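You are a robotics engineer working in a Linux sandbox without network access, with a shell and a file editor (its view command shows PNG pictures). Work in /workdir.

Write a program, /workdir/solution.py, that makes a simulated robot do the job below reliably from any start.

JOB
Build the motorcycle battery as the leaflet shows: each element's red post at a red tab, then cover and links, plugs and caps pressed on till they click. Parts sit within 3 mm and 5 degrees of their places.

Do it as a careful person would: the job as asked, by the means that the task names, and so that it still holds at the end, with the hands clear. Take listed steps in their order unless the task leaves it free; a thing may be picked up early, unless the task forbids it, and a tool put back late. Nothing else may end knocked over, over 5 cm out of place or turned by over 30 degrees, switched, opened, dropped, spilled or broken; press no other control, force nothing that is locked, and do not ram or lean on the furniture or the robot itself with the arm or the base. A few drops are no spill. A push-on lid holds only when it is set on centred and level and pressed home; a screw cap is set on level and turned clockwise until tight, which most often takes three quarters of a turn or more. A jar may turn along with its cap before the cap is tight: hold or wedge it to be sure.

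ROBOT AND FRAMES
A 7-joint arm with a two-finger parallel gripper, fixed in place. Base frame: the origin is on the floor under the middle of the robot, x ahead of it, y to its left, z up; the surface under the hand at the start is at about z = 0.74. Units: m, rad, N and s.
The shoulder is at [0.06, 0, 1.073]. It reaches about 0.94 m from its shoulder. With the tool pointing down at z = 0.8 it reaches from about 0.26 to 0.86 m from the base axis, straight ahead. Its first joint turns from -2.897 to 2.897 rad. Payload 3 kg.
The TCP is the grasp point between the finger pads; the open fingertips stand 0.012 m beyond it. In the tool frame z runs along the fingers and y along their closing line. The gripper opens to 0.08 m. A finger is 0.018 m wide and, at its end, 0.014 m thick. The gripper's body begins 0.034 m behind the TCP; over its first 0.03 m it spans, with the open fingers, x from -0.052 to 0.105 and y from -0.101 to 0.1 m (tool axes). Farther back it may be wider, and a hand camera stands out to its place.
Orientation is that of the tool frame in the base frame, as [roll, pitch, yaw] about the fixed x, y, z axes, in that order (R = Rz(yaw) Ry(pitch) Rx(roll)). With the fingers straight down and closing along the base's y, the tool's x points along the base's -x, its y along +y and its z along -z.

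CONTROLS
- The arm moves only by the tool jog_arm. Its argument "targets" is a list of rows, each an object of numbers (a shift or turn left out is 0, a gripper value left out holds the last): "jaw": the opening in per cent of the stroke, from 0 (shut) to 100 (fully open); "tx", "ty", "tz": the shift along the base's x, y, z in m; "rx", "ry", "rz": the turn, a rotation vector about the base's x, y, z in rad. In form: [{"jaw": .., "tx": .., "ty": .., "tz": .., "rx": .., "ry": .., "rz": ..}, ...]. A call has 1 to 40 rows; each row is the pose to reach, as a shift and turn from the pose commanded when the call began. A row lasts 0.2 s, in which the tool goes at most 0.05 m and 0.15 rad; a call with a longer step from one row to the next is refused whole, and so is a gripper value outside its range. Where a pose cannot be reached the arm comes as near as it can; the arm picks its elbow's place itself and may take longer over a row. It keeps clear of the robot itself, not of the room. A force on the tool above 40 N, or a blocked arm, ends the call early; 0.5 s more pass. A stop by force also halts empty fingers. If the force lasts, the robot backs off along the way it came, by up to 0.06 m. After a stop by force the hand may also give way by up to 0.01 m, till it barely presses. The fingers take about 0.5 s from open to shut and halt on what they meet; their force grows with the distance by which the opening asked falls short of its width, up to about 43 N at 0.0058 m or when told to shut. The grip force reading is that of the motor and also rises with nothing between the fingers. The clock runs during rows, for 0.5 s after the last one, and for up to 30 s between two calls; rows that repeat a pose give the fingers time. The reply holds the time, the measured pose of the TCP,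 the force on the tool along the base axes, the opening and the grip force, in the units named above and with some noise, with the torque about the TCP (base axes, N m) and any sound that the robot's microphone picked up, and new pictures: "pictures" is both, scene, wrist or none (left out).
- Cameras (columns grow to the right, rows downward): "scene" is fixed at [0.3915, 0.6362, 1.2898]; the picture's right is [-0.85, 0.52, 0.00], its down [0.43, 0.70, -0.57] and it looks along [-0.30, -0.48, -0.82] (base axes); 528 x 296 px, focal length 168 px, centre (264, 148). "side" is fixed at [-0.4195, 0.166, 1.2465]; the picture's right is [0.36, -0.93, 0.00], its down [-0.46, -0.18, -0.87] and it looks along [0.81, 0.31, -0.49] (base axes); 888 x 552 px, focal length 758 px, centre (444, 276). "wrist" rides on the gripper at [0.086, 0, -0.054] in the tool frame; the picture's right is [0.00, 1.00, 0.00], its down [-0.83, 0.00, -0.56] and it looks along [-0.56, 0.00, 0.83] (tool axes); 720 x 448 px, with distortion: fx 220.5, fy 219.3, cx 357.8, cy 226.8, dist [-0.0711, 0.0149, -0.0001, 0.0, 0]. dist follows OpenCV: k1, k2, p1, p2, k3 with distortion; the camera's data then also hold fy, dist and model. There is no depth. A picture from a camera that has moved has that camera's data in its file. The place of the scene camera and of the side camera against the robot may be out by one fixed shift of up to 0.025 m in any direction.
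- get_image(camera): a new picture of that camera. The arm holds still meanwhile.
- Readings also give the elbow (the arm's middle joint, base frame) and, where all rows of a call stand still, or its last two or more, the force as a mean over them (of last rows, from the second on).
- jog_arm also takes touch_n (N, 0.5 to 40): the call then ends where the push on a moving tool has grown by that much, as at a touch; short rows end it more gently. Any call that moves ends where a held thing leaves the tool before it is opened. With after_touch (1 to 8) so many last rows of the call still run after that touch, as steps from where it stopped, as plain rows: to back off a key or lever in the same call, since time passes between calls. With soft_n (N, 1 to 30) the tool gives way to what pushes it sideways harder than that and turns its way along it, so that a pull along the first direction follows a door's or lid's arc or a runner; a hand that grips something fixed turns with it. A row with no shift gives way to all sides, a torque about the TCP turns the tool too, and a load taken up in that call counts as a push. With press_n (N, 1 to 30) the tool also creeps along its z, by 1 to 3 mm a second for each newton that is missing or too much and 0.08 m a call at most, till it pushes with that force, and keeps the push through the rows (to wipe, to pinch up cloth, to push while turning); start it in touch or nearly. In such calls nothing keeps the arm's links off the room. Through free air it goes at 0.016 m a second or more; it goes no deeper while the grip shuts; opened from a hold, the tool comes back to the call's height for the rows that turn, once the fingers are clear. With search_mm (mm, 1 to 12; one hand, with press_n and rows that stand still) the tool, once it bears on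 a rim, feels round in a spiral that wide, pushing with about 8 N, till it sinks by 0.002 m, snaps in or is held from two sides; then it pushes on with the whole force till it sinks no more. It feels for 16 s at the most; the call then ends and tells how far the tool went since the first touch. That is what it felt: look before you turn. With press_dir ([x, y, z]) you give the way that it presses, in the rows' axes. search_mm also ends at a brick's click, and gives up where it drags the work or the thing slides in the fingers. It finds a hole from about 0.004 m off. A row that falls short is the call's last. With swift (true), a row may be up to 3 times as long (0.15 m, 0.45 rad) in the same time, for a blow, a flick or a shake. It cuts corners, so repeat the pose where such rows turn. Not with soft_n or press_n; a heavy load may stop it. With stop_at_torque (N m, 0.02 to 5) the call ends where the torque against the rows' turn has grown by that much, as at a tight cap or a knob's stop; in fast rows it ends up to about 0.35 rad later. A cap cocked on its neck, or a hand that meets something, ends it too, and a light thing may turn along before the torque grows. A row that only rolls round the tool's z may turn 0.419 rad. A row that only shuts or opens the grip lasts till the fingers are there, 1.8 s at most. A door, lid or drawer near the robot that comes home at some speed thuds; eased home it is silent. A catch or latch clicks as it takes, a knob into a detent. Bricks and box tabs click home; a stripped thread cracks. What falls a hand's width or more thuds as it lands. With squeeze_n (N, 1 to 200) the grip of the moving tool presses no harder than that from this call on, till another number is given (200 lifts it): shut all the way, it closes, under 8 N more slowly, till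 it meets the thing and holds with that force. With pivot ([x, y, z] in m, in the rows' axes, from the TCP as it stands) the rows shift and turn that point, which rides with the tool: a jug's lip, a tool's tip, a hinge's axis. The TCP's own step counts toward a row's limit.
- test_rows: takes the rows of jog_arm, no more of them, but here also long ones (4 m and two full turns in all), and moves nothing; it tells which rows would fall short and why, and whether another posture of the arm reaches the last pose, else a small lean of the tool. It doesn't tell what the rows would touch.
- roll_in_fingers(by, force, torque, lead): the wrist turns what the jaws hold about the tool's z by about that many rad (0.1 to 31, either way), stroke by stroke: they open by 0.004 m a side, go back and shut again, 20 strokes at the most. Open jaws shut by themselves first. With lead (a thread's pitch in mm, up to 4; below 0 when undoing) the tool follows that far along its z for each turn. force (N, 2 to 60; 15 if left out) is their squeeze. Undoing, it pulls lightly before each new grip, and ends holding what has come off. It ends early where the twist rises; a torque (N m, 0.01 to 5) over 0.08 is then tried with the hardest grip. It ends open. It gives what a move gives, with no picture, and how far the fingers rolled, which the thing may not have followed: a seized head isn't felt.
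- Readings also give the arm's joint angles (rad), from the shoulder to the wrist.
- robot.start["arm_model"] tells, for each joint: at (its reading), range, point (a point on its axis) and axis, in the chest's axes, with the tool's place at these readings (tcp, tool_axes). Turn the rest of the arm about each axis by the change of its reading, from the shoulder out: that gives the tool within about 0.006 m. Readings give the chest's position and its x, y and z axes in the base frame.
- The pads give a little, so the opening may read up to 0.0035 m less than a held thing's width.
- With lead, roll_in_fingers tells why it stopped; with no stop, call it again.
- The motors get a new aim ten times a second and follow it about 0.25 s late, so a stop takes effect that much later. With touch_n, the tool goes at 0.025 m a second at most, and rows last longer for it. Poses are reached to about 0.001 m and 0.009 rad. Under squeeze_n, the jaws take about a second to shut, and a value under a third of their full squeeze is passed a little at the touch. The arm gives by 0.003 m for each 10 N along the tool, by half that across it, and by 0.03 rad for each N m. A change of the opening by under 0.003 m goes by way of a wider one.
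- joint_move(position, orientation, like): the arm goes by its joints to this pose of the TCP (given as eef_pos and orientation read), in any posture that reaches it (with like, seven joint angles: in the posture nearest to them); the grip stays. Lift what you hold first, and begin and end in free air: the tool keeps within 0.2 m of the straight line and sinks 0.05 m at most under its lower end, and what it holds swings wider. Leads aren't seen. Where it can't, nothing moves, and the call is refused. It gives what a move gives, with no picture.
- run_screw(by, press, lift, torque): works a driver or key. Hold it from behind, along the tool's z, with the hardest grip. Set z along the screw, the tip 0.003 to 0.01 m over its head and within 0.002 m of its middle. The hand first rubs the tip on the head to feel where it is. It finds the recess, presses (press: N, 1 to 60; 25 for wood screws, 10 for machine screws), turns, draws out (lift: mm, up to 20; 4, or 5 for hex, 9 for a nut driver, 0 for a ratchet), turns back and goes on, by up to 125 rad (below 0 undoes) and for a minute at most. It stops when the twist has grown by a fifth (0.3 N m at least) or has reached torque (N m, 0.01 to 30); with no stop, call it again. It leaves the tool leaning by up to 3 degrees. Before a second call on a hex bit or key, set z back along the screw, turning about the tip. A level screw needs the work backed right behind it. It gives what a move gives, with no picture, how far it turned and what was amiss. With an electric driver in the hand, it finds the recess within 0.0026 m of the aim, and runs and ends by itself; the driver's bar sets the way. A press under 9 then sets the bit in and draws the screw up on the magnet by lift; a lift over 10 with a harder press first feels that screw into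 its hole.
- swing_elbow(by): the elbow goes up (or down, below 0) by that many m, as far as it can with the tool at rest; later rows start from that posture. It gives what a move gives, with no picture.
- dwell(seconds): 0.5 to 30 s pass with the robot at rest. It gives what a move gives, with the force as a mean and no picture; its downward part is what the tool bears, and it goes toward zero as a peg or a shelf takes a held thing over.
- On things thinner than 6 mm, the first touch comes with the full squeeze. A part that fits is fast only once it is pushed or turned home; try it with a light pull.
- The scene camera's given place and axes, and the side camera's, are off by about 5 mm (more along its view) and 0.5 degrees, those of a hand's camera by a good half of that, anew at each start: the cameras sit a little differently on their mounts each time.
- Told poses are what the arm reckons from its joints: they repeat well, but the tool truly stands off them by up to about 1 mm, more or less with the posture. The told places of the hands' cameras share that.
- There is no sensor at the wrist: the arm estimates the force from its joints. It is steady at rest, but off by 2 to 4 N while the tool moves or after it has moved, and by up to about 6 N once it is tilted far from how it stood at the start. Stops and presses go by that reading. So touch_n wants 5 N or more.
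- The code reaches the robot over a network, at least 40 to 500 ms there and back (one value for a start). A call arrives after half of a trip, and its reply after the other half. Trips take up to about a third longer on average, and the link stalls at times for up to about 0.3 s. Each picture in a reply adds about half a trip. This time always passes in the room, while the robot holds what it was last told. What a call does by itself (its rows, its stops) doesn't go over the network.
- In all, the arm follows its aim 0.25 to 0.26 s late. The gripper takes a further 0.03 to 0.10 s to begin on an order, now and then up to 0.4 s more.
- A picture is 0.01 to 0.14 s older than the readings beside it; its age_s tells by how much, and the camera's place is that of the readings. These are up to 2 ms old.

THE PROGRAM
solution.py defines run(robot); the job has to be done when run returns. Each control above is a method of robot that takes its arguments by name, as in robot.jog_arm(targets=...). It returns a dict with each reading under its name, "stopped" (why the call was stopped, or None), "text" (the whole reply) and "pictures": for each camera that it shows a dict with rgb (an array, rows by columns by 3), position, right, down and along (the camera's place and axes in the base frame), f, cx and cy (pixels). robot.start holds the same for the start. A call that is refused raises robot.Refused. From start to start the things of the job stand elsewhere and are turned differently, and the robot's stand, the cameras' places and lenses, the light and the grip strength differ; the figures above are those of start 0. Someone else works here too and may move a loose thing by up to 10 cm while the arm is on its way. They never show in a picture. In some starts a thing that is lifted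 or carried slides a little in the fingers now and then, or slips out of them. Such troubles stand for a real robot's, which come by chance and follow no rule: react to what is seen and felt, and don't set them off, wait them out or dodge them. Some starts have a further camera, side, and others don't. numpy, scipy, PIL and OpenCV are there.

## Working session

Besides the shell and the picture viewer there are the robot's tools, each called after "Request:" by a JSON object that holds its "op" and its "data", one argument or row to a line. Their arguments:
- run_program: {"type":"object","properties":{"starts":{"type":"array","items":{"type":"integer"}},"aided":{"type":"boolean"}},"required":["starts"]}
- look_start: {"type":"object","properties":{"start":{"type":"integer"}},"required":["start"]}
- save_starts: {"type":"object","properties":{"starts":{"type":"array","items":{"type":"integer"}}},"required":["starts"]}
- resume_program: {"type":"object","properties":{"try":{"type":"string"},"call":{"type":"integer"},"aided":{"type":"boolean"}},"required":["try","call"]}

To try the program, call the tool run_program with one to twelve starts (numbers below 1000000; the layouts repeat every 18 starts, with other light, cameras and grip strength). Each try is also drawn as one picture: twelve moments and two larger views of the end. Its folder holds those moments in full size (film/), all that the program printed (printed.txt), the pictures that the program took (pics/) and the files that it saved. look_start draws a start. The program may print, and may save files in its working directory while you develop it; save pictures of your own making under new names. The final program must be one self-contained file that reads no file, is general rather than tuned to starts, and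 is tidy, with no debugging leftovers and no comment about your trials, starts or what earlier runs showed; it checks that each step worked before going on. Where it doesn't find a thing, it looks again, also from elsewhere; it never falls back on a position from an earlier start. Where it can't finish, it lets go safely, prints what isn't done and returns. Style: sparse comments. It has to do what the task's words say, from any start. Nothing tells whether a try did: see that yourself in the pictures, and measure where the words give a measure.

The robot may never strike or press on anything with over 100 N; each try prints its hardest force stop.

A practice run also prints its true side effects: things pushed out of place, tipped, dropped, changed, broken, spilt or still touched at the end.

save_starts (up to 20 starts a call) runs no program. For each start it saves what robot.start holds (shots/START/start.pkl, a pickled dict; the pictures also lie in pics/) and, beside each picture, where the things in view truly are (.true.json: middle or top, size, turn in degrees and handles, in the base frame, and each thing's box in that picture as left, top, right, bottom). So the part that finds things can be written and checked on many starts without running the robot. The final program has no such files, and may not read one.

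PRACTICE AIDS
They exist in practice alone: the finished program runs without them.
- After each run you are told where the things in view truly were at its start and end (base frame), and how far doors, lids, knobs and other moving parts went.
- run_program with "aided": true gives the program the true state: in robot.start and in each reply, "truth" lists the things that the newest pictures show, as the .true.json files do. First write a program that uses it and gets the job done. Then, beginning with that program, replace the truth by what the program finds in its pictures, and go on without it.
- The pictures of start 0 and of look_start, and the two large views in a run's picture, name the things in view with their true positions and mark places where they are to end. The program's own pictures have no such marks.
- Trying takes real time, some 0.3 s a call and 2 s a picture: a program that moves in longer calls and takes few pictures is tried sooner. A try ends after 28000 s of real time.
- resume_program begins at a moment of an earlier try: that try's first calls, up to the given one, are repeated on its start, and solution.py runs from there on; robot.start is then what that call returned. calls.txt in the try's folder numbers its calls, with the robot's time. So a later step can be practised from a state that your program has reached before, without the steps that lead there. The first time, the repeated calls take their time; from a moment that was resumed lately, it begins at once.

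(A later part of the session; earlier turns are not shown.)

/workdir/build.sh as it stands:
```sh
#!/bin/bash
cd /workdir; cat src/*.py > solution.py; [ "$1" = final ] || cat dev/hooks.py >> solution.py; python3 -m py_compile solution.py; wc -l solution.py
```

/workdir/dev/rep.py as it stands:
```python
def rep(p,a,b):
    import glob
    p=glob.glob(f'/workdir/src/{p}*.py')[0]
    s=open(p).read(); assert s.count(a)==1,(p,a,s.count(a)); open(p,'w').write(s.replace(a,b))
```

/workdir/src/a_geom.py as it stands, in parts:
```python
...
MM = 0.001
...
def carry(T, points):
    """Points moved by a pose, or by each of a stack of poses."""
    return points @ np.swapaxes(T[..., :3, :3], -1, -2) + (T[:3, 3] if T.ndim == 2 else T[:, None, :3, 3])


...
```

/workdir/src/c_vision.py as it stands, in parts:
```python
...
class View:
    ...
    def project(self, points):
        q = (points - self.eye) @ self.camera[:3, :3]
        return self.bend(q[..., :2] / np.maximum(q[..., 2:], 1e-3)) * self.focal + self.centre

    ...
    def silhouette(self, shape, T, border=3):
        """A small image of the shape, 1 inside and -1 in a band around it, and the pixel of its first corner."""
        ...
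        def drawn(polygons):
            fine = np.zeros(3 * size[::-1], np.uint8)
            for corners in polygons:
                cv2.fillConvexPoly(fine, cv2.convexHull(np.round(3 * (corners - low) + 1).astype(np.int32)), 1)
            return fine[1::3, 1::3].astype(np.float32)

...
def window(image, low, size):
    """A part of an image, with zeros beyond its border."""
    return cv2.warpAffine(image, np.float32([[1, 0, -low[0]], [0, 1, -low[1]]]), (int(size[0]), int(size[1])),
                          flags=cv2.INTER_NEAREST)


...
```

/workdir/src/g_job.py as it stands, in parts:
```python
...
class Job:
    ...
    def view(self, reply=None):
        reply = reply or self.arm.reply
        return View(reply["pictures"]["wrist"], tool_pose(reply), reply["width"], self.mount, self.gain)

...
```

```bash
cd /workdir && cat src/e_arm.py src/f_plan.py
```

```text
# ---------------------------------------------------------------- the arm

SHOULDER = np.array([0.06, 0.0, 1.073])
MIDDLE_ROLL = 45


def tool_pose(reply):
    return pose(reply["eef_pos"], Rotation.from_euler("xyz", reply["orientation"]).as_rotvec())


def attitude(T):
    """A tool pose as position, lean and heading; the heading lies within the range of the last joint."""
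    lean = unit(np.cross(-UP, T[:3, 2])) * np.arccos(np.clip(-T[2, 2], -1, 1))
    middle = bearing(T[:3, 3] - SHOULDER) + MIDDLE_ROLL
    heading = (bearing((pose(rotvec=-lean) @ T)[:3, 0]) - middle) % 360 - 180 + middle
    return np.r_[T[:3, 3], lean, np.radians(heading)]


def between(A, B, stride=40 * MM, swing=0.13):
    """Tool poses from A (left out) to B, with a short first and last step."""
    a, b = attitude(A), attitude(B)
    length = max(np.linalg.norm(b[:3] - a[:3]) / stride, (np.linalg.norm(b[3:6] - a[3:6]) + abs(b[6] - a[6])) / swing)
    steps = np.r_[0.5, np.ones(max(0, int(np.ceil(length)) - 1)), 0.5] if length > 0.5 else np.ones(1)
    ways = a + np.outer(np.cumsum(steps) / steps.sum(), b - a)
    return [pose(way[:3], way[3:6]) @ pointing(np.degrees(way[6])) for way in ways]


class Arm:
    def __init__(self, robot):
        self.robot = robot
        self.note(robot.start)

    def note(self, reply):
        self.reply, self.pose, self.width = reply, tool_pose(reply), reply["width"]

    def rows(self, poses):
        moves = [np.r_[T[:3, 3] - self.pose[:3, 3], rotvec(T @ inverse(self.pose))] for T in poses]
        return [dict(zip(("tx", "ty", "tz", "rx", "ry", "rz"), move.tolist())) for move in moves]

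    def send(self, poses, opening=None, **options):
        jaw = {} if opening is None else {"jaw": float(np.clip(100 * opening / WIDE_OPEN, 0, 100))}
        try:
            self.note(self.robot.jog_arm(targets=[{**row, **jaw} for row in self.rows(poses)], **options))
        except self.robot.Refused as refusal:
            raise Trouble(f"a move was refused: {refusal}") from refusal

    def move(self, *goals, stride=40 * MM, opening=None, look=False):
        """Go through free air by way of the goals, resting a moment at each."""
        goals = list(goals)
        while goals:
            poses, last = [], self.pose
            while goals:
                leg = between(last, goals[0], stride) + goals[:1]
                fitting = list(itertools.takewhile(lambda T: angle_between(self.pose, T) < 160, leg))[:40 - len(poses)]
                poses += fitting
                if len(fitting) < len(leg):
                    break
                last = goals.pop(0)
            self.send(poses, opening, **({"pictures": "wrist"} if look and not goals else {}))
            if self.reply["stopped"] or distance(self.pose, poses[-1]) > 10 * MM:
                raise Trouble(f"the arm stopped short: {self.reply['stopped']}")

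    def settle(self, goal, opening=None):
        """Go to a pose close by, to within a fraction of a mm."""
        for attempt in range(3):
            if distance(self.pose, goal) > 0.3 * MM or angle_between(self.pose, goal) > 0.15 or opening and not attempt:
                self.move(goal, stride=15 * MM, opening=opening)

    def lower(self, depth, force, stride):
        """Go straight down until a touch; tells whether there was one."""
        floor = self.pose[2, 3] - depth
        while self.pose[2, 3] > floor + stride:
            left = self.pose[2, 3] - floor
            drops = np.minimum(stride * np.arange(1, 1 + min(40, int(np.ceil(left / stride)))), left)
            self.send([pose(-UP * drop) @ self.pose for drop in drops], touch_n=force)
            if self.reply["stopped"] or drops[-1] == left:
                break
        return bool(self.reply["stopped"])

    def grip(self, opening):
        self.send([self.pose] * 3, opening)

    def heard(self, sound):
        return sound in str(self.reply.get("heard", ""))

    def can_reach(self, *goals):
        poses, last = [], self.pose
        for goal in goals:
            poses, last = poses + between(last, goal, 0.2, 0.7), goal
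        return "every row is in reach" in self.robot.test_rows(targets=self.rows(poses))["text"]


# ---------------------------------------------------------------- choosing grasps

MARGINS = np.array([1.5, 3, 5, 8, 12]) * MM
CROWDING = (np.inf, 2, 1, 0.6, 0.3)
REGRASP_COST = 6


def wrist_of(tools):
    """About where the arm's wrist is for each tool pose, and how far the last joint is from its middle."""
    x, y, z, tcp = np.moveaxis(tools[:, :3], -1, 0)
    flange = tcp - 0.2064 * z
    forearm = unit(unit((flange - SHOULDER) * [1, 1, 0]) - 0.3 * UP)
    offset = unit(forearm - z * np.sum(forearm * z, 1, keepdims=True))
    roll = np.degrees(np.arctan2(-np.sum(offset * y, 1), -np.sum(offset * x, 1)))
    return flange - 0.088 * offset, (roll - MIDDLE_ROLL + 180) % 360 - 180


class Terrain:
    """Height maps of the bench, grown sideways by each of the margins. A pose that clears them can rise straight up."""

    LOW, SIZE = np.array([-650, -520]), np.array([1400, 970])
    WRIST = 0.065 * unit(grid([-2, -1, 0, 1, 2], [-2, -1, 0, 1, 2], [-1.5]))

    def __init__(self, world, but=None):
        self.back = inverse(world.bench)
        self.heights = np.zeros((len(MARGINS), *self.SIZE), np.float32)
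        for heights, margin in zip(self.heights, MARGINS):
            heights[:, :int(world.front_edge - margin / MM - self.LOW[1])] = -0.1
        for shape, T in world.bodies(but):
            for (normals, offsets, _), corners in zip(shape.solids, shape.corners):
                self.add(self.back @ T, normals, offsets, corners)

    def add(self, T, normals, offsets, corners):
        normals = normals @ T[:3, :3].T
        offsets = offsets + normals @ T[:3, 3]
        corners = carry(T, corners)[:, :2] / MM - self.LOW
        x0, y0 = np.clip(corners.min(0) - 17, 0, self.SIZE - 1).astype(int)
        x1, y1 = np.clip(corners.max(0) + 19, 1, self.SIZE).astype(int)
        cells = (grid(range(x0, x1), range(y0, y1)) + self.LOW) * MM
        rise = np.where(np.abs(normals[:, 2]) < 1e-3, 1e-3, normals[:, 2])[:, None]
        planes = ((offsets[:, None] - normals[:, :2] @ cells.T) / rise).astype(np.float32)
        up = rise[:, 0] > 0
        for heights, margin in zip(self.heights, MARGINS):
            grown = planes + (margin * np.linalg.norm(normals[:, :2], axis=1, keepdims=True) / rise).astype(np.float32)
            top = grown[up].min(0)
            top = np.where(top >= grown[~up].max(0), top, -1).reshape(x1 - x0, y1 - y0)
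            np.maximum(heights[x0:x1, y0:y1], top, out=heights[x0:x1, y0:y1])

    def locate(self, tools, points):
        """The map cells under points that ride with the tool and under the wrist, and their heights."""
        wrist = carry(self.back, wrist_of(tools)[0])[:, None] + self.WRIST
        placed = carry((self.back @ tools).astype(np.float32), points.astype(np.float32))
        placed = np.concatenate([placed, wrist.astype(np.float32)], 1)
        x, y = (np.clip(placed[..., i] / MM + (0.5 - int(self.LOW[i])), 0, self.SIZE[i] - 1).astype(np.int32)
                for i in (0, 1))
        return x * int(self.SIZE[1]) + y, placed[..., 2]

    def crowding(self, tools, shut, opened):
        """A cost for how near the hand comes to things; infinite where it would touch."""
        points, tips = hand_points(shut, opened)
        cells, z = self.locate(tools, points)
        cost = np.zeros(len(tools))
        for heights, margin, penalty in zip(self.heights, MARGINS, CROWDING):
            room = np.r_[np.where(tips, 0.7 * MM, margin + 2 * MM), np.full(len(self.WRIST), margin)]
            free = np.flatnonzero(np.isfinite(cost))
            cost[free[np.any(z[free] - heights.take(cells[free]) < room.astype(np.float32), 1)]] += penalty
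        return cost

    def lift(self, tools, load, floor=0.0):
        """How far each tool pose has to rise for the open hand and its load to pass well over everything."""
        points = np.vstack([hand_points(0, WIDE_OPEN)[0], load])
        cells, z = self.locate(np.array(tools), points)
        return np.max(np.maximum(self.heights[-1].take(cells), floor) + 10 * MM - z, 1)

    def is_bare(self, x, y, radius):
        x0, y0 = np.array([x, y]).astype(int) - radius - self.LOW
        return self.heights[0, x0:x0 + 2 * radius, y0:y0 + 2 * radius].max() <= 0


@dataclass
class Move:
    """Taking a part with one grasp and setting it down; pick and place are tool poses."""
    cost: float
    grasp: np.ndarray
    pick: np.ndarray
    place: np.ndarray
    final: bool


class Planner:
    def __init__(self, world, arm):
        self.world, self.arm = world, arm
        self.unreachable = []

    def strain(self, tools):
        """A cost for how near the arm comes to its limits; infinite beyond them."""
        wrist, roll = wrist_of(tools)
        stretch = np.linalg.norm(wrist - SHOULDER, axis=1)
        beside = np.linalg.norm((wrist - SHOULDER)[:, :2], axis=1)
        cost = (np.maximum(stretch - 0.66, 0) / 0.03) ** 2 + (roll / 150) ** 4 + (np.maximum(0.3 - beside, 0) / 0.05) ** 2
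        cost[(stretch > 0.714) | (beside < 0.2) | (np.abs(roll) > 155)] = np.inf
        for T in self.unreachable:
            alike = np.sum(tools[:, :3, :3] * T[:3, :3], (1, 2)) > 1 + 2 * np.cos(np.radians(9))
            cost[alike & (np.linalg.norm(tools[:, :3, 3] - T[:3, 3], axis=1) < 12 * MM)] = np.inf
        return cost

    def confirm(self, tool):
        """Ask the robot whether it reaches a pose from above, and remember if it doesn't."""
        if self.arm.can_reach(shift(z=80) @ tool, tool):
            return True
        self.unreachable.append(tool)
        return False

    def options(self, kind, T, terrain, opening, wanted=True, steepest=56, stay=False):
        """For each grasp, the best tool pose on a part at T and its cost."""
        tools = (T @ np.array([turn("z", spin) for spin in kind.spins]))[None] @ kind.grasps[0][:, None]
        tilt = np.degrees(np.arccos(np.clip(-tools[..., 2, 2], -1, 1)))
        cost = np.where((tilt < steepest) & (np.abs(tools[..., 2, 1]) < 0.06) & np.reshape(wanted, (-1, 1)),
                        (tilt / 22) ** 2, np.inf)
        usable = np.isfinite(cost)
        cost[usable] += self.strain(tools[usable])
        usable = np.isfinite(cost)
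        if usable.any():
            cost[usable] += terrain.crowding(tools[usable], kind.width, kind.width + opening)
        if stay:
            cost += 0.1 * (3 - np.sum(tools[..., :3, :3] * self.arm.pose[:3, :3], (-2, -1)))
        best = np.arange(len(cost)), cost.argmin(1)
        return cost[best], tools[best]

    def stopovers(self, kind, terrain):
        """Rest poses on bare spots near the front of the table."""
        poses = []
        for inset in (30, 60):
            y = self.world.front_edge + inset
            bare = [x for x in range(-360, 460, 20) if terrain.is_bare(x, y, 38)]
            for x in bare[::max(1, len(bare) // 5)]:
                rests = kind.rests[0][::5] if inset == 30 or kind is LINK else kind.rests[2][::2]
                poses += [self.world.bench @ shift(x, y) @ rest for rest in rests]
        return poses

    def cheapest(self, things, seat):
        """The best move toward the seat for any of the things, by way of the table where one grasp won't do."""
        kind = things[0].kind
        grasps, holding = kind.grasps
        seating, places = self.options(kind, seat, Terrain(self.world), OPEN_TO_LEAVE, steepest=31 if kind.cue else 50)
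        terrains = [Terrain(self.world, thing) for thing in things]
        moves = []
        for thing, terrain in zip(things, terrains):
            taking, picks = self.options(kind, thing.pose, terrain, OPEN_TO_TAKE, np.isfinite(seating), stay=True)
            total = taking + holding + seating
            g = total.argmin()
            moves.append((Move(total[g], grasps[g], picks[g], places[g], True), thing))
        if kind.cue and min(move.cost for move, _ in moves) > seating.min() + REGRASP_COST + 3:
            everything = Terrain(self.world)
            spots = [self.options(kind, T, everything, OPEN_TO_TAKE) for T in self.stopovers(kind, everything)]
            costs = np.array([cost for cost, _ in spots]).reshape(-1, len(grasps))
            onward = np.min(costs + holding + seating, 1, initial=np.inf) + REGRASP_COST
            hops = np.array([np.min(costs + cost + holding, 1) for cost in costs]).reshape(len(costs), -1)
            for _ in range(2):
                onward = np.minimum(onward, np.min(hops + onward, 1, initial=np.inf) + REGRASP_COST)
            for thing, terrain in zip(things, terrains) if spots else ():
                taking, picks = self.options(kind, thing.pose, terrain, OPEN_TO_TAKE, stay=True)
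                total = taking + holding + costs + onward[:, None]
                s, g = np.unravel_index(total.argmin(), total.shape)
                moves.append((Move(total[s, g], grasps[g], picks[g], spots[s][1][g], False), thing))
        return min(moves, key=lambda option: option[0].cost)

    def plan(self, things, seat):
        for _ in range(10):
            move, thing = self.cheapest(things, seat)
            if not np.isfinite(move.cost):
                break
            if self.confirm(move.pick) and self.confirm(move.place):
                return move, thing
        raise Trouble(f"no way was found to bring a {things[0].kind.name} to its place")

    def vantage(self, point, mount, heading=90, away=0.23):
        """A tool pose from which the camera sees a point from near above, looking about along a bench heading."""
        terrain = Terrain(self.world)
        choices = grid(range(-180, 180, 15), (-25, -15, -5, 5, 15, 25))
        heading = heading + bearing(self.world.bench[:3, 0])
        behind = pose(-carry(mount, away * UP))
        tools = np.array([pose(point) @ pointing(heading + swing, tilt) @ behind for swing, tilt in choices])
        tools[:, 2, 3] += np.maximum(terrain.lift(tools, np.zeros((0, 3)), 30 * MM), 0)
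        cost = self.strain(tools) + (choices[:, 0] / 45) ** 2 + ((choices[:, 1] + 25) / 30) ** 2
        for tool in tools[np.argsort(cost)[:min(8, np.isfinite(cost).sum())]]:
            if self.arm.can_reach(tool):
                return tool
        raise Trouble("no place to look from is in reach")
```

```bash
cd /workdir && cat src/g_job.py; cat dev/hooks.py; cat dev/tw.py dev/rep.py dev/dv.py
```

```text
# ---------------------------------------------------------------- the job

@dataclass(eq=False)
class Seat:
    """A part's place, in the frame of the case (elements, cover) or of the cover (the rest)."""
    name: str
    kind: Kind
    place: np.ndarray


def leaflet_order():
    seats = [Seat(f"element {i + 1}", ELEMENT, shift(CELLS[i], 0, 12) @ turn("z", 180 * (i % 2)))
             for i in (0, 2, 4, 1, 3, 5)]
    seats.append(Seat("cover", COVER, shift(z=RIM - 6)))
    seats += [Seat(f"link {i + 1}-{i + 2}", LINK, shift(CELLS[i] + 16.5, -POST if i % 2 else POST, 15))
              for i in (0, 2, 4, 1, 3)]
    seats += [Seat(cap.name, cap, shift(CELLS[i], -POST, 15)) for cap, i in ((RED_CAP, 0), (BLUE_CAP, 5))]
    # The end plugs go first: with a neighbour in, there is no room for the fingers beside the caps.
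    return seats + [Seat(f"plug {i + 1}", PLUG, shift(CELLS[i], 0, 17.3)) for i in (0, 5, 1, 2, 3, 4)]


SURVEY = ((-270, -10), (-130, -150), (70, -150), (290, -140), (380, -40), (240, 50))
FEELING = [(0, 0)] + [(radius * np.cos(a), radius * np.sin(a))
                      for radius, angles in ((1.4, (0, 180, 90, 270)), (2.5, (0, 180, 60, 240, 120, 300)))
                      for a in np.radians(angles)]


class Job:
    def __init__(self, robot):
        self.arm = Arm(robot)
        self.mount, self.gain = NOMINAL_MOUNT, np.ones(3)
        self.world = self.planner = None
        self.held = self.origin = None
        self.filled = {}

    # ------------------------------------------------------------ looking

    def view(self, reply=None):
        reply = reply or self.arm.reply
        return View(reply["pictures"]["wrist"], tool_pose(reply), reply["width"], self.mount, self.gain)

    def find_bench(self):
        start = bearing(self.arm.pose[:3, 3])
        self.arm.move(shift(z=max(0, 1100 - self.arm.pose[2, 3] / MM)) @ self.arm.pose, opening=WIDE_OPEN, look=True)
        for swing in (0, 35, -35, -70, 70, 105, -105):
            bench = find_case(self.view())
            if bench is not None:
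                return bench
            azimuth = np.clip(start + swing, -150, 150)
            self.arm.move(turn("z", azimuth) @ shift(560, 0, 1100) @ pointing(0, -10), look=True)
        return find_case(self.view())

    def get_bearings(self):
        """Find the case, measure how the camera sits on the hand, and map the bench."""
        bench = self.find_bench()
        if bench is None:
            raise Trouble("the case was not found")
        replies = []
        for x, y, z, heading, tilt in ((10, 0, 200, 0, 0), (0, 20, 165, 90, 0), (-10, 0, 190, 180, 0), (0, 0, 220, 90, -20)):
            self.arm.move(bench @ shift(x, y, z) @ pointing(heading, tilt), look=True)
            replies.append(self.arm.reply)
        self.mount, bench, support = calibrate([self.view(reply) for reply in replies[:3]], bench)
        if support < 0.5:
            raise Trouble("the pictures of the case don't agree")
        self.gain = white_balance(self.view(), bench)
        self.world = World(bench, [self.view(replies[i]) for i in (3, 0, 2)])
        self.planner = Planner(self.world, self.arm)
        self.world.observe(self.view())

    def look_from(self, tool):
        self.travel(tool, opening=WIDE_OPEN, look=True)
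        view = self.view()
        self.world.observe(view)
        return view

    def look_at(self, point, heading=90):
        return self.look_from(self.planner.vantage(point, self.mount, heading))

    def survey(self, heading=90, until=lambda: False):
        for x, y in SURVEY:
            if not until():
                self.look_at(carry(self.world.bench, np.array([x, y, 0]) * MM), heading)

    def loose(self, kind):
        """The loose parts of a kind; looks for them, from several sides, if none is known."""
        for heading in (90, 20, 160):
            self.survey(heading, until=lambda: self.world.of_kind(kind))
        if not self.world.of_kind(kind):
            raise Trouble(f"no {kind.name} was found")
        return self.world.of_kind(kind)

    # ------------------------------------------------------------ moving parts

    def load(self):
        """Points on the held part, in tool axes."""
        if self.held is None:
            return np.zeros((0, 3))
        corners = self.held.kind.shape.hull / MM
        return carry(self.held.pose, box_skin(corners.min(0), corners.max(0), 12) * MM)

    def travel(self, goal, **options):
        """Go up, over everything on the way, and straight down to the goal."""
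        here, terrain = self.arm.pose, Terrain(self.world)
        way = np.array([here] + between(here, goal, 10 * MM, 0.06))
        height = max(np.max(way[:, 2, 3] + terrain.lift(way, self.load(), 30 * MM)), here[2, 3], goal[2, 3])
        up, over = (pose(UP * (height - T[2, 3])) @ T for T in (here, goal))
        if height > here[2, 3] + 2 * MM:
            self.arm.move(up)
        self.arm.move(*([over, goal] if height > goal[2, 3] + 2 * MM else [goal]), **options)
        self.check_grip()

    def check_grip(self):
        if self.held is not None and abs(self.arm.width / MM - self.held.kind.width + 0.5) > 2.5:
            raise Trouble(f"the {self.held.kind.name} is not in the fingers as it should be")

    def take(self, seat):
        """Pick up a part for the seat; gives the move that it was taken for."""
        kind, target = seat.kind, self.target(seat)
        for _ in range(5):
            move, thing = self.planner.plan(self.loose(kind), target)
            hover = shift(z=60 if kind is ELEMENT else 80) @ move.pick
            hover[2, 3] += max(0, Terrain(self.world).lift([hover], self.load())[0])
            expected = thing.middle
            view = self.look_from(hover)
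            seen = [t for t in self.world.of_kind(kind) if view in t.views and np.linalg.norm(t.middle - expected) < 15 * MM]
            if seen:
                break
            if thing in self.world.loose:
                self.world.loose.remove(thing)
                self.look_at(expected)
        else:
            raise Trouble(f"the {kind.name} is not where it was seen")
        move, thing = self.planner.plan(seen, target)
        if angle_between(hover, move.pick) > 15 or np.linalg.norm((hover - move.pick)[:2, 3]) > 15 * MM:
            self.travel(shift(z=60) @ move.pick, opening=kind.width + OPEN_TO_TAKE)
        self.arm.move(pose(UP * (self.arm.pose[2, 3] - move.pick[2, 3])) @ move.pick, opening=kind.width + OPEN_TO_TAKE)
        self.arm.settle(shift(z=22) @ move.pick)
        self.arm.lower(self.arm.pose[2, 3] - move.pick[2, 3], 9, 4 * MM)
        self.world.loose.remove(thing)
        if self.arm.pose[2, 3] - move.pick[2, 3] > 3 * MM:
            self.world.loose.append(thing)
            raise Trouble(f"the fingers met something on the way down to the {kind.name}")
        self.arm.grip(0)
        self.held, self.origin = Thing(kind, inverse(move.grasp)), self.arm.pose
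        self.check_grip()
        return move

    def measure_grip(self, view):
        """Find how the part sits in the fingers, where it may have slid or tipped."""
        shape, pivot = self.held.kind.shape, view.tool
        expected = pivot @ self.held.pose
        spread = (1.5, 0.5, 1.5, 0.5, 2, 0.5 if len(self.held.kind.spins) < 3 else 0)
        best = fit([view], shape, expected, spread, pivot=pivot)
        for x, z, tip in grid((0, -4, 4), (0, 4, 8), (0, -8, 8)) if best[1] < 0.6 else ():
            guess = pivot @ shift(x, 0, z) @ turn("y", tip) @ self.held.pose
            best = max(best, fit([view], shape, guess, spread, pivot=pivot, reaches=(6, 4, 2.5, 1.5)), key=lambda r: r[1])
        if best[1] < 0.35:
            raise Trouble(f"the {self.held.kind.name} doesn't show in the fingers")
        self.held.pose = inverse(pivot) @ best[0]

    def target(self, seat):
        return (self.world.cover.pose if seat.kind.cue else self.world.case) @ seat.place

    def locate_battery(self, view, held=()):
        """Measure the case, or the cover once it is on, anew from this posture of the arm."""
        world = self.world
        shape, T = world.cover.body if world.cover else (CASE, world.case)
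        blockers = [thing.body for thing in world.built + world.loose if thing is not world.cover] + list(held)
        T, support, count = fit([view], shape, T, (1.5, 1.5, 1, 0, 0, 0.5), blockers)
        if support > 0.45 and count > 60:
            if world.cover:
                world.cover.pose = T
            else:
                world.case = T

    def take_aim(self, seat, seated):
        """The tool pose that seats the held part, from one picture of both the part and its place.

        seated is the pose that the part is to have, seen from its seat.
        """
        kind = seat.kind
        goal = self.target(seat) @ seated @ inverse(self.held.pose)
        ahead = unit(-goal[:3, 0] * [1, 1, 0]) * {ELEMENT: 45, COVER: 110}.get(kind, 0) * MM
        sighting = pose(ahead + UP * (kind.entry + 20) * MM) @ goal
        sighting[2, 3] += max(0, Terrain(self.world).lift([sighting], self.load())[0])
        self.travel(sighting, look=True)
        view = self.view()
        self.measure_grip(view)
        self.locate_battery(view, [(kind.shape, view.tool @ self.held.pose)])
        return self.target(seat) @ seated @ inverse(self.held.pose)

    def set_in(self, seat, move):
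        """Lower the held part into its seat, feeling round for it if it lands on an edge."""
        kind, arm = seat.kind, self.arm
        seated = inverse(self.target(seat)) @ move.place @ self.held.pose
        stride = {ELEMENT: 5, COVER: 2.5}.get(kind, 1.5) * MM
        for attempt, (x, y) in enumerate(FEELING):
            if attempt % 3 == 0:
                goal = self.take_aim(seat, seated)
            aside = unit(goal[:3, 0] * [1, 1, 0]) * x + unit(goal[:3, 1] * [1, 1, 0]) * y
            above = pose((aside + UP * (kind.entry + 4)) * MM) @ goal
            arm.move(pose(UP * max(0, arm.pose[2, 3] - above[2, 3])) @ above)
            arm.settle(above)
            touched = arm.lower(arm.pose[2, 3] - goal[2, 3] + 9 * MM, 8, stride)
            self.check_grip()
            if touched and arm.pose[2, 3] - goal[2, 3] < 3 * MM and (not kind.clicks or self.press_home()):
                return
            arm.move(pose(UP * (above[2, 3] - arm.pose[2, 3])) @ arm.pose, stride=15 * MM)
        raise Trouble(f"{seat.name} doesn't go into its place")

    def press_home(self):
        for force in (8, 14, 22):
            if not self.arm.heard("snap"):
                self.arm.lower(18 * MM, force, 1 * MM)
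        return self.arm.heard("snap")

    def let_go(self):
        kind, T = self.held.kind, self.arm.pose @ self.held.pose
        self.held = None
        self.arm.grip(kind.width + OPEN_TO_LEAVE)
        self.arm.move(shift(z=30) @ self.arm.pose, stride=15 * MM)
        return Thing(kind, T)

    def set_down(self, resting):
        """Stand or lay the held part on the table."""
        sighting = shift(z=60) @ resting @ inverse(self.held.pose)
        self.travel(sighting, look=True)
        self.measure_grip(self.view())
        goal = resting @ inverse(self.held.pose)
        self.arm.settle(shift(z=8) @ goal)
        self.arm.lower(14 * MM, 6, 1 * MM)
        thing = self.let_go()
        self.world.loose.append(thing)
        self.look_at(thing.middle)

    def is_seated(self, seat, thing):
        """Whether a picture shows the part in its place."""
        self.arm.move(shift(z=55) @ self.arm.pose, opening=WIDE_OPEN, look=True)
        view = self.view()
        self.locate_battery(view, [thing.body])
        blockers = [(CASE, self.world.case)] * (seat.kind is not COVER) + [t.body for t in self.world.built]
        spread = (2, 2, 0, 0, 0, 2) if len(seat.kind.spins) < 3 else (2, 2, 0, 0, 0, 0)
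        thing.pose, support, _ = fit([view], seat.kind.shape, self.target(seat), spread, blockers)
        self.debug = support, inverse(self.target(seat)) @ thing.pose
        return support > 0.4 and distance(thing.pose, self.target(seat)) < 3 * MM

    def fill(self, seat):
        for _ in range(5):
            move = self.take(seat)
            if move.final:
                break
            self.set_down(move.place @ self.held.pose)
        else:
            raise Trouble(f"the {seat.kind.name} could not be stood up")
        self.set_in(seat, move)
        thing = self.let_go()
        if not self.is_seated(seat, thing):
            raise Trouble(f"{seat.name} doesn't show in its place")
        self.world.built.append(thing)
        self.filled[seat] = thing
        if seat.kind is COVER:
            self.world.cover = thing

    def recover(self):
        """Put down what is held, and get clear."""
        arm = self.arm
        if self.held is not None and arm.width > 5 * MM:
            self.travel(shift(z=20) @ self.origin)
            arm.lower(30 * MM, 7, 2 * MM)
            self.world.loose.append(self.let_go())
        self.held = None
        arm.move(shift(z=60) @ arm.pose, stride=15 * MM)

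    def build(self, seats):
        self.get_bearings()
        self.survey()
        for seat in seats:
            for _ in range(4):
                try:
                    self.fill(seat)
                    break
                except Trouble as trouble:
                    print(f"{seat.name}: {trouble}")
                    self.recover()
            else:
                if seat.kind in (ELEMENT, COVER):
                    return


def run(robot):
    job, seats = Job(robot), leaflet_order()
    try:
        job.build(seats)
    except Trouble as trouble:
        print(f"stopped: {trouble}")
    missing = [seat.name for seat in seats if seat not in job.filled]
    print(f"not done: {', '.join(missing)}" if missing else "the battery is built")


# DEV HOOKS
import pickle, time, traceback, io
np.set_printoptions(suppress=True, precision=1, linewidth=200)
_run = run
_log = open("trace.txt", "w", buffering=1) if __name__ != "offline" else None
_n = [0]; _pics = []; _J = [None]; _t0 = time.time()
def T_(*a): print(*a, file=_log)
def bp(T):
    W = _J[0].world
    if W is None: return (T[:3, 3] * 1000).round(1)
    L = inverse(W.bench) @ T
    return (L[:3, 3] * 1000).round(1)
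def tp(T):
    W = _J[0].world
    L = T if W is None else inverse(W.bench) @ T
    return "%s h%.0f t%.0f" % ((L[:3, 3] * 1000).round(1), bearing(L[:3, 1]) - 90, np.degrees(np.arcsin(-L[2, 0])))
def d6(T): return np.r_[T[:3, 3] * 1000, np.degrees(rotvec(T))].round(1)
class Spy:
    def __init__(s, r): s._r = r; s.start = r.start; s.Refused = r.Refused
    def __getattr__(s, name):
        def call(**k):
            l = getattr(s._r, name)(**k); _n[0] += 1
            if name == "test_rows":
                if "every row is in reach" not in l["text"]: T_(_n[0], "test", l["text"][:200].replace("\n", " "))
                return l
            T_(_n[0], "t%.0f" % l["time"], len(k.get("targets", ())), {a: b for a, b in k.items() if a != "targets"} or "", tp(tool_pose(l)), "w%.1f" % (l["width"] * 1000), "F", np.array(l["wrist_force"]), (l["stopped"] or "")[:60], l.get("heard") or "")
            if l.get("pictures"):
                l["n"] = _n[0]
                _pics.append({a: ({c: {x: y for x, y in p.items() if x != "rgb"} for c, p in b.items()} if a == "pictures" else b) for a, b in l.items()})
                cv2.imwrite("v%04d.png" % _n[0], np.ascontiguousarray(l["pictures"]["wrist"]["rgb"][..., ::-1]))
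            return l
        return call
def wrap(cls, name, after):
    f = getattr(cls, name)
    def g(s, *a, **k):
        t = time.process_time(); r = f(s, *a, **k); after(s, r, a, time.process_time() - t); return r
    setattr(cls, name, g)
_states = {}
def state():
    J = _J[0]; W = J.world
    return dict(mount=J.mount, gain=J.gain, bench=W.bench, case=W.case, edge=W.front_edge, holes=W.holes, fix=[({id(CASE): "CASE", id(NEST): "NEST", id(NEXT_STATION): "NEXT_STATION", id(LEAFLET): "LEAFLET", id(STRIP): "STRIP", id(POCKET): "POCKET"}[id(s)], T) for s, T in W.fixtures],
                loose=[(t.kind.name, t.pose) for t in W.loose], built=[(t.kind.name, t.pose) for t in W.built], held=J.held and (J.held.kind.name, J.held.pose))
def _obs(s, r, a, t):
    T_("   saw", [len(s.of_kind(k)) for k in (ELEMENT, COVER, LINK, PLUG, RED_CAP, BLUE_CAP)], "cpu%.1f" % t); _states[_n[0]] = state()
wrap(World, "observe", _obs)
wrap(Planner, "plan", lambda s, r, a, t: T_("   plan", r[1].kind.name, bp(pose(r[1].middle)), "up%.0f" % r[1].pose[2, 2], "cost%.1f" % r[0].cost, "pick", tp(r[0].pick), "place", tp(r[0].place), r[0].final, "cpu%.1f" % t))
_mg = Job.measure_grip
def _mg2(s, view):
    b = s.held.pose; _states[_n[0]] = state(); _mg(s, view)
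    T_("   grip", d6(s.held.pose @ inverse(b)), "sup%.2f" % fit([view], s.held.kind.shape, view.tool @ s.held.pose, (.1, 0, 0, 0, 0, 0), reaches=(1.5,))[1]); _states[_n[0]] = state()
Job.measure_grip = _mg2
wrap(Job, "locate_battery", lambda s, r, a, t: T_("   battery", d6(inverse(s.world.bench) @ (s.world.cover.pose if s.world.cover else s.world.case))))
wrap(Job, "take_aim", lambda s, r, a, t: T_("   aim", tp(r)))
def _seated(s, r, a, t):
    T_("   SEATED" if r else "   NOT SEATED", a[0].name, "sup%.2f" % s.debug[0], d6(s.debug[1])); _states[_n[0]] = state()
wrap(Job, "is_seated", _seated)
wrap(Job, "get_bearings", lambda s, r, a, t: T_("   mount", d6(inverse(NOMINAL_MOUNT) @ s.mount), "bench", d6(s.world.bench), "edge", s.world.front_edge, [(d6(T), round(x, 2)) for T, x in getattr(s.world, "debug", [])]))
wrap(Job, "__init__", lambda s, r, a, t: _J.__setitem__(0, s))
_print = print
def print(*a, **k):
    _print(*a, **k)
    if "file" not in k: _print("!!", *a, file=_log)
def run(robot):
    try:
        _run(Spy(robot))
    except Exception:
        print(traceback.format_exc()[-900:])
    finally:
        pickle.dump((_pics, _states), open("log.pkl", "wb")); print("calls", _n[0], "real %.0f s" % (time.time() - _t0))
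import sys,time; sys.path.insert(0,'dev')
from dv import *
G=globals(); src(G,'a_','b_','c_','d_')
def tool(l):
    T=np.eye(4);T[:3,:3]=Rotation.from_euler('xyz',l['orientation']).as_matrix();T[:3,3]=l['eef_pos'];return T
def draw(v,bodies,col=(255,0,255),im=None):
    im=np.ascontiguousarray(v.rgb.clip(0,255).astype(np.uint8)) if im is None else im
    for s,T in bodies:
        if not len(s.points): continue
        i,_,_=visible_edges(v,s,T,[])
        for p in v.project(carry(T,s.points[i])): cv2.circle(im,tuple((p*16).astype(int).tolist()),6,col,-1,cv2.LINE_AA,4)
    return im
def table_gain(v,bench):
    pts=carry(bench,grid(np.arange(-150,400,10),np.arange(-200,100,10),[0])*MM)
    pts=pts[~v.hidden(pts,[(CASE,bench)])]
    return TABLE_COLOUR/np.median(v.sample(v.project(pts)[None])[0],0)
def survey(st,order=(3,0,1,4,5,6,7,8),verbose=False):
    L=load(f'008_start{st}'); B=pickle.load(open(f'runs/008_start{st}/B.pkl','rb'))
    V=[View(l['pictures']['wrist'],tool(l),l['width'],NOMINAL_MOUNT,np.ones(3)) for l in L]
    t=time.time(); b=find_case(V[0])
    if b is None: print(st,'no case'); return
    M,b2,sup=calibrate([V[i] for i in (0,1,2,4)],b); g=table_gain(V[3].mounted(M),b2)
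    V=[View(l['pictures']['wrist'],tool(l),l['width'],M,g) for l in L]
    t1=time.time(); W=World(b2,[V[3],V[1],V[4]]); t2=time.time()
    print(st,'first',(inverse(B)@b)[:3,3]*1000,'cal',(inverse(B)@b2)[:3,3]*1000,round(sup,2),g,'edge',W.front_edge,[(T[:2,3]*1000,round(bearing(T[:3,0]),1),round(s,2)) for T,s in W.debug],round(t1-t,1),round(t2-t1,1))
    for i in order:
        t=time.time(); W.observe(V[i])
        print('  ',i,[len(W.of_kind(k)) for k in (ELEMENT,COVER,LINK,PLUG,RED_CAP,BLUE_CAP)],round(time.time()-t,1),end='')
    print()
    if verbose:
        for t in W.loose: print('    ',t.kind.name,carry(inverse(W.bench),t.middle)*1000,len(t.views),getattr(t,'debug',''))
    return W,V
if __name__=='__main__':
    for st in map(int,sys.argv[1:]):
        W,V=survey(st,verbose=len(sys.argv)==2)
    sv('t',tile([draw(V[i],W.bodies()) for i in (0,3,7,8)],2))
def rep(p,a,b):
    import glob
    p=glob.glob(f'/workdir/src/{p}*.py')[0]
    s=open(p).read(); assert s.count(a)==1,(p,a,s.count(a)); open(p,'w').write(s.replace(a,b))
import sys,pickle,glob,os
import numpy as np, cv2
np.set_printoptions(suppress=True,precision=2,linewidth=200)
def sv(n,im): cv2.imwrite('/workdir/pics/'+n+'.png',np.ascontiguousarray(np.clip(im,0,255).astype(np.uint8)[...,::-1]))
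def load(run):
    d=sorted(glob.glob(f'/workdir/runs/{run}*'),key=len)[0]
    return [l for l in pickle.load(open(d+'/log.pkl','rb')) if l.get('pictures')]
def src(g,*names):
    for n in names: exec(compile(open(glob.glob(f'/workdir/src/{n}*.py')[0]).read(),n,'exec'),g)
def tile(ims,cols):
    h=max(i.shape[0] for i in ims);w=max(i.shape[1] for i in ims)
    ims=[np.pad(i,((0,h-i.shape[0]),(0,w-i.shape[1]),(0,0))) for i in ims]
    while len(ims)%cols: ims.append(np.zeros_like(ims[0]))
    return np.vstack([np.hstack(ims[i:i+cols]) for i in range(0,len(ims),cols)])
def overlay(g,view,items,size=480,pad=12,box=None,reach=1.5,gamma=1):
    F=[(g['find_edges'](view,s,T,reach,b),T,s) for s,T,b in items]; F=[((s.points[f[0]],)+f[1:],T) for f,T,s in F]
    px=np.vstack([view.project(g['carry'](T,f[0])) for f,T in F]); st=np.concatenate([f[3] for f,T in F]); got=np.vstack([f[1] for f,T in F])
    if box is None:
        if not len(px): return np.zeros((size,size,3),np.uint8)
        lo=np.maximum(px.min(0)-pad,0).astype(int);hi=np.minimum(px.max(0)+pad,view.size).astype(int)
    else: lo,hi=np.array(box[:2]),np.array(box[2:])
    k=size/max(hi-lo)
    im=cv2.resize(255*(view.rgb[lo[1]:hi[1],lo[0]:hi[0]]/255)**gamma,None,fx=k,fy=k,interpolation=cv2.INTER_CUBIC).clip(0,255).astype(np.uint8)
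    for p,s,q in zip(px,st,got):
        ok=s>0.3 and np.linalg.norm(p-q)<0.8
        cv2.circle(im,tuple((((p-lo+.5)*k-.5)*16).astype(int).tolist()),16,(0,255,0) if ok else (255,0,255),-1,cv2.LINE_AA,4)
    return im
```

```bash
cd /workdir && python3 dev/tw.py 2 | cut -c1-200
```

```text
2 first [  0.49  -2.07 740.  ] cal [ -0.01   0.65 740.  ] 0.85 [0.96 0.98 0.95] edge -238 [(array([-75.7 , 207.39]), np.float64(-0.6), np.float64(0.7)), (array([ 125.17, -135.98]), np.float64(-0.4), n
   3 [5, 0, 12, 5, 1, 1] 2.5   0 [5, 0, 12, 5, 1, 1] 0.3   1 [5, 1, 7, 5, 1, 1] 1.0   4 [5, 1, 7, 5, 1, 1] 1.0   5 [6, 1, 7, 5, 1, 1] 0.7   6 [6, 1, 7, 5, 1, 1] 1.8   7 [6, 1, 25, 6, 1, 1] 4.2   8 [6,
     element [-201.19  -74.93   61.5 ] 1 
     element [-271.32  -74.89   61.5 ] 1 
     element [-201.06   55.56   61.5 ] 1 
     element [-271.31   55.26   61.5 ] 1 
     element [-340.28   57.61   61.5 ] 1 
     cover [291.18 110.96  13.  ] 1 
     element [-340.2   -71.82   61.5 ] 1 
     plug [ 194.79 -191.37   13.5 ] 3 ((0, np.float32(0.94223106), np.float64(0.8285714285714286)), [(0, np.float64(2.18)), (1, np.float64(1.94)), (2, np.float64(1.17))])
     plug [  79.7  -191.22   13.5 ] 4 ((0, np.float32(0.93801653), np.float64(0.9)), [(0, np.float64(2.2)), (1, np.float64(1.82)), (2, np.float64(1.05))])
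     plug [ -35.92 -196.83   13.5 ] 4 ((0, np.float32(0.919697), np.float64(0.9411764705882353)), [(0, np.float64(2.23)), (1, np.float64(1.72)), (2, np.float64(1.15))])
     plug [  31.92 -181.43   13.5 ] 4 ((0, np.float32(0.9246436), np.float64(0.9285714285714286)), [(0, np.float64(2.25)), (1, np.float64(1.72))])
     plug [ 117.19 -101.76    9.15] 4 ((2, np.float32(0.8150289), np.float64(0.8072289156626506)), [(0, np.float64(1.37)), (1, np.float64(1.47)), (2, np.float64(1.98))])
     red cap [-136.61 -151.7    13.  ] 4 ((0, np.float32(0.9392185), np.float64(1.0)), [(0, np.float64(2.22)), (1, np.float64(1.92)), (2, np.float64(1.8))])
     blue cap [ -50.72 -125.11   13.  ] 4 ((0, np.float32(0.78401726), np.float64(1.0)), [(0, np.float64(2.04)), (1, np.float64(1.7)), (2, np.float64(1.07))])
     link [172.45 -50.11  11.5 ] 3 ((0, np.float32(0.83538085), np.float64(0.9334606535640764)), [(0, np.float64(1.86)), (1, np.float64(1.02))])
     link [172.43 -50.16  11.5 ] 3 ((0, np.float32(0.83497536), np.float64(0.9481577026991197)), [(0, np.float64(1.87)), (1, np.float64(0.96))])
     link [172.43 -50.16  11.5 ] 3 ((0, np.float32(0.83497536), np.float64(0.9481577026991197)), [(0, np.float64(1.87)), (1, np.float64(0.96))])
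     link [172.43 -50.16  11.5 ] 3 ((0, np.float32(0.83497536), np.float64(0.9481577026991197)), [(0, np.float64(1.87)), (1, np.float64(0.96))])
     link [172.43 -50.16  11.5 ] 3 ((0, np.float32(0.83497536), np.float64(0.9481577026991197)), [(0, np.float64(1.87)), (1, np.float64(0.96))])
     link [172.43 -50.16  11.5 ] 3 ((0, np.float32(0.83497536), np.float64(0.9481577026991197)), [(0, np.float64(1.87)), (1, np.float64(0.96))])
     plug [ 305.08 -192.17   13.5 ] 2 ((0, np.float32(0.9667171), np.float64(0.9875)), [(0, np.float64(2.25)), (1, np.float64(1.73)), (2, np.float64(1.48))])
     link [221.61 -24.72  11.5 ] 4 ((0, np.float32(0.85638297), np.float64(0.7655160826385984)), [(0, np.float64(1.74))])
     link [270.74 -48.96  11.5 ] 2 ((0, np.float32(0.7639225), np.float64(0.8455940539811005)), [(0, np.float64(1.67))])
     link [270.73 -48.95  11.5 ] 2 ((0, np.float32(0.76662636), np.float64(0.8455492761965254)), [(0, np.float64(1.68)), (2, np.float64(1.16))])
     link [270.73 -48.95  11.5 ] 2 ((0, np.float32(0.76662636), np.float64(0.8455492761965254)), [(0, np.float64(1.68)), (2, np.float64(1.1))])
     link [270.73 -48.95  11.5 ] 2 ((0, np.float32(0.76662636), np.float64(0.8455492761965254)), [(0, np.float64(1.68)), (2, np.float64(1.1))])
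     link [270.73 -48.95  11.5 ] 2 ((0, np.float32(0.76662636), np.float64(0.8455492761965254)), [(0, np.float64(1.68)), (2, np.float64(1.1))])
     link [270.73 -48.95  11.5 ] 2 ((0, np.float32(0.76662636), np.float64(0.8455492761965254)), [(0, np.float64(1.68)), (2, np.float64(1.1))])
     link [324.17 -73.91  11.5 ] 2 ((0, np.float32(0.7367668), np.float64(0.8173354568082344)), [(0, np.float64(1.61)), (2, np.float64(1.25))])
     link [324.16 -73.93  11.5 ] 2 ((0, np.float32(0.7367668), np.float64(0.8260104781257624)), [(0, np.float64(1.6)), (2, np.float64(1.28))])
     link [324.16 -73.93  11.5 ] 2 ((0, np.float32(0.7367668), np.float64(0.8260104781257624)), [(0, np.float64(1.6)), (2, np.float64(1.28))])
     link [324.16 -73.93  11.5 ] 2 ((0, np.float32(0.7367668), np.float64(0.8260104781257624)), [(0, np.float64(1.6)), (2, np.float64(1.28))])
     link [324.16 -73.93  11.5 ] 2 ((0, np.float32(0.7367668), np.float64(0.8260104781257624)), [(0, np.float64(1.6)), (2, np.float64(1.28))])
     link [324.16 -73.93  11.5 ] 2 ((0, np.float32(0.7367668), np.float64(0.8260104781257624)), [(0, np.float64(1.6)), (2, np.float64(1.28))])
     link [ 379.3  -112.86   11.5 ] 2 ((0, np.float32(0.48994514), np.float64(0.7150649183767478)), [(0, np.float64(1.27))])
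```

View /workdir/pics/t.png

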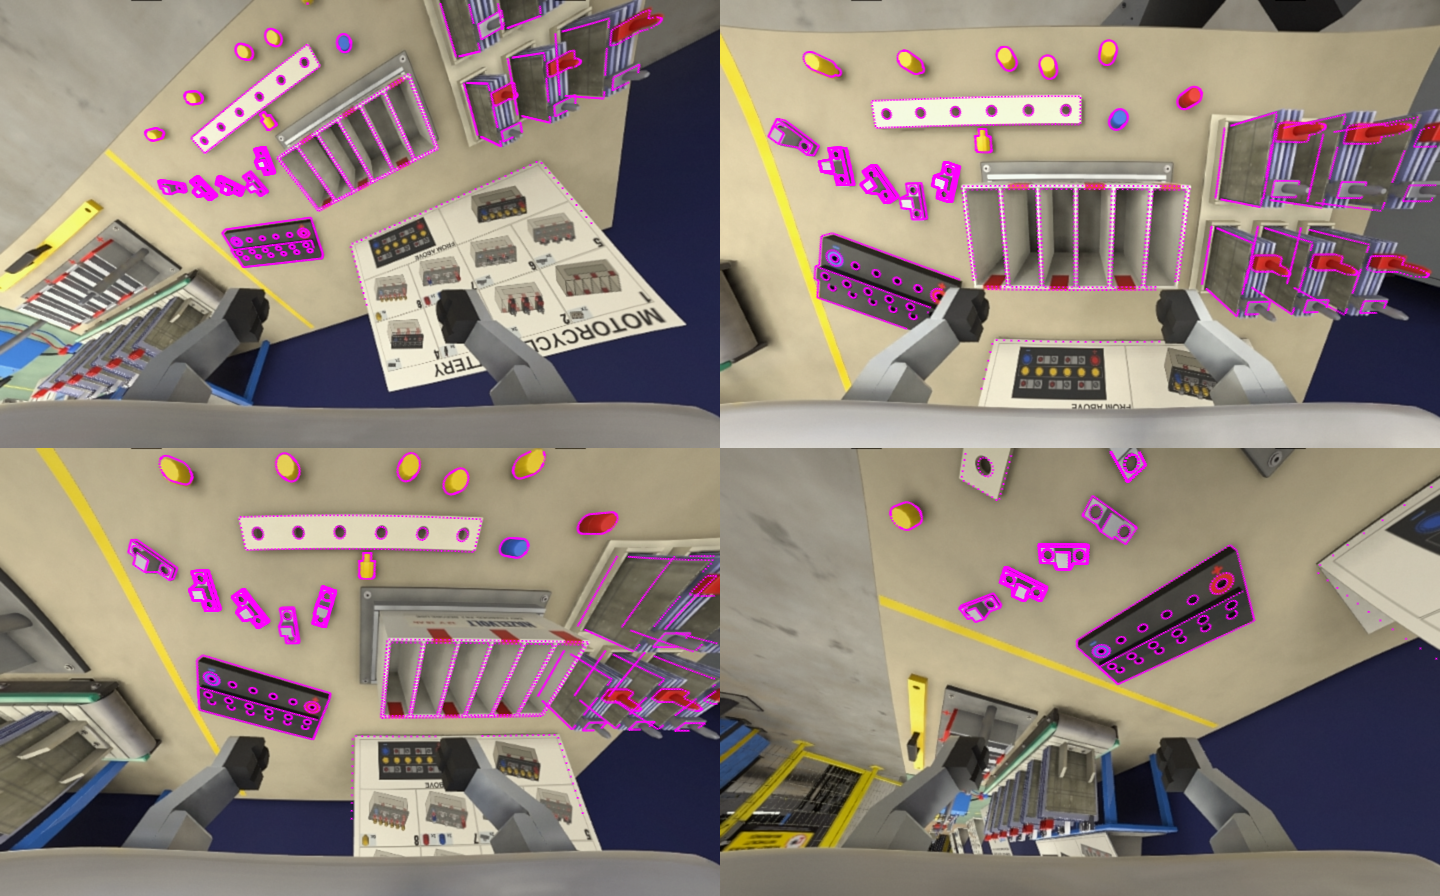

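```bash
cd /workdir && python3 - <<'E'
import sys; sys.path.insert(0,'dev')
from rep import rep
rep('d_','''                if thing is None:
                    break
                seen.append(thing)
                template, low = view.silhouette(*thing.body)
                left[window(np.abs(template), -low, view.size) > 0] = 0
''','''                if thing is None or any(np.linalg.norm(thing.middle - other.middle) < 15 * MM for other in seen):
                    break
                seen.append(thing)
                template, low = view.silhouette(*thing.body, bores=False)
                left[window(np.abs(template), -low, view.size) > 0] = 0
''')
rep('c_','''    def silhouette(self, shape, T, border=3):''','''    def silhouette(self, shape, T, border=3, bores=True):''')
rep('c_','''        inner, bores = drawn(pixels), drawn(self.project(carry(T, rim)) for rim in shape.bores)
        return inner * (2 - bores) - ''','''        inner, holes = drawn(pixels), drawn(self.project(carry(T, rim)) for rim in shape.bores if bores)
        return inner * (2 - holes) - ''')
E
python3 dev/tw.py 1 2 4 6 8 10 11 13 14 16 | grep -v first | cut -c1-260
```

```text
   3 [5, 0, 2, 5, 1, 1] 1.1   0 [5, 0, 2, 5, 1, 1] 0.2   1 [5, 0, 2, 5, 1, 1] 0.6   4 [5, 0, 2, 5, 1, 1] 0.6   5 [6, 0, 2, 5, 1, 1] 0.5   6 [6, 0, 2, 5, 1, 1] 0.8   7 [6, 1, 4, 5, 1, 1] 1.0   8 [6, 1, 5, 5, 1, 1] 0.5
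   3 [5, 0, 2, 5, 1, 1] 1.1   0 [5, 0, 2, 5, 1, 1] 0.2   1 [5, 1, 2, 5, 1, 1] 0.7   4 [5, 1, 2, 5, 1, 1] 0.7   5 [6, 1, 2, 5, 1, 1] 0.5   6 [6, 1, 2, 5, 1, 1] 0.8   7 [6, 1, 5, 6, 1, 1] 1.2   8 [6, 1, 5, 6, 1, 1] 0.8
   3 [5, 1, 2, 5, 1, 1] 1.6   0 [5, 1, 2, 5, 1, 1] 0.3   1 [5, 1, 2, 5, 1, 1] 0.7   4 [5, 1, 2, 5, 1, 1] 0.9   5 [6, 1, 2, 5, 1, 1] 0.6   6 [6, 1, 2, 5, 1, 1] 1.0   7 [6, 1, 4, 5, 1, 1] 1.4   8 [6, 1, 5, 6, 1, 1] 1.0
   3 [5, 0, 2, 5, 1, 1] 1.6   0 [5, 0, 2, 5, 1, 1] 0.4   1 [5, 0, 2, 5, 1, 1] 0.9   4 [5, 0, 2, 5, 1, 1] 0.9   5 [6, 0, 2, 5, 1, 1] 0.6   6 [6, 1, 2, 5, 1, 1] 1.0   7 [6, 1, 4, 6, 1, 1] 1.3   8 [6, 1, 5, 6, 1, 1] 1.2
   3 [5, 0, 2, 5, 1, 1] 1.8   0 [5, 0, 2, 5, 1, 1] 0.2   1 [5, 0, 2, 5, 1, 1] 0.8   4 [5, 0, 2, 5, 1, 1] 0.7   5 [6, 0, 2, 5, 1, 1] 0.4   6 [6, 0, 2, 5, 1, 1] 0.6   7 [6, 1, 4, 6, 1, 1] 1.0   8 [6, 1, 5, 6, 1, 1] 0.7
   3 [5, 1, 2, 6, 1, 1] 1.2   0 [5, 1, 2, 6, 1, 1] 0.2   1 [5, 1, 2, 6, 1, 1] 0.5   4 [5, 1, 2, 6, 1, 1] 0.5   5 [6, 1, 2, 6, 1, 1] 0.4   6 [6, 1, 2, 6, 1, 1] 0.9   7 [6, 1, 4, 6, 1, 1] 1.0   8 [6, 1, 4, 6, 1, 1] 0.7
   3 [5, 1, 3, 5, 1, 1] 1.7   0 [5, 1, 3, 5, 1, 1] 0.3   1 [5, 1, 3, 5, 1, 1] 0.7   4 [5, 1, 3, 5, 1, 1] 0.7   5 [6, 1, 3, 5, 1, 1] 0.5   6 [6, 1, 3, 5, 1, 1] 1.2   7 [6, 1, 4, 6, 1, 1] 1.4   8 [6, 1, 5, 6, 1, 1] 0.8
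   3 [5, 1, 2, 6, 1, 1] 2.3   0 [5, 1, 2, 6, 1, 1] 0.2   1 [5, 1, 2, 6, 1, 1] 0.5   4 [5, 1, 2, 6, 1, 1] 0.8   5 [6, 1, 2, 6, 1, 1] 0.5   6 [6, 1, 2, 6, 1, 1] 0.8   7 [6, 1, 5, 6, 1, 1] 1.4   8 [6, 1, 5, 6, 1, 1] 1.3
   3 [5, 1, 2, 5, 1, 1] 1.7   0 [5, 1, 2, 5, 1, 1] 0.3   1 [5, 1, 2, 5, 1, 1] 0.7   4 [5, 1, 2, 5, 1, 1] 0.9   5 [6, 1, 2, 5, 1, 1] 0.6   6 [6, 1, 2, 5, 1, 1] 1.0   7 [6, 1, 4, 6, 1, 1] 1.4   8 [6, 1, 5, 6, 1, 1] 1.1
   3 [5, 1, 2, 5, 1, 1] 1.2   0 [5, 1, 2, 5, 1, 1] 0.2   1 [5, 1, 2, 5, 1, 1] 0.6   4 [5, 1, 2, 5, 1, 1] 0.6   5 [6, 1, 2, 5, 1, 1] 0.3   6 [6, 1, 2, 5, 1, 1] 0.7   7 [6, 1, 4, 6, 1, 1] 1.6   8 [6, 1, 4, 6, 1, 1] 0.6
```

```bash
cd /workdir && ./build.sh
```

```text
1466 solution.py
```

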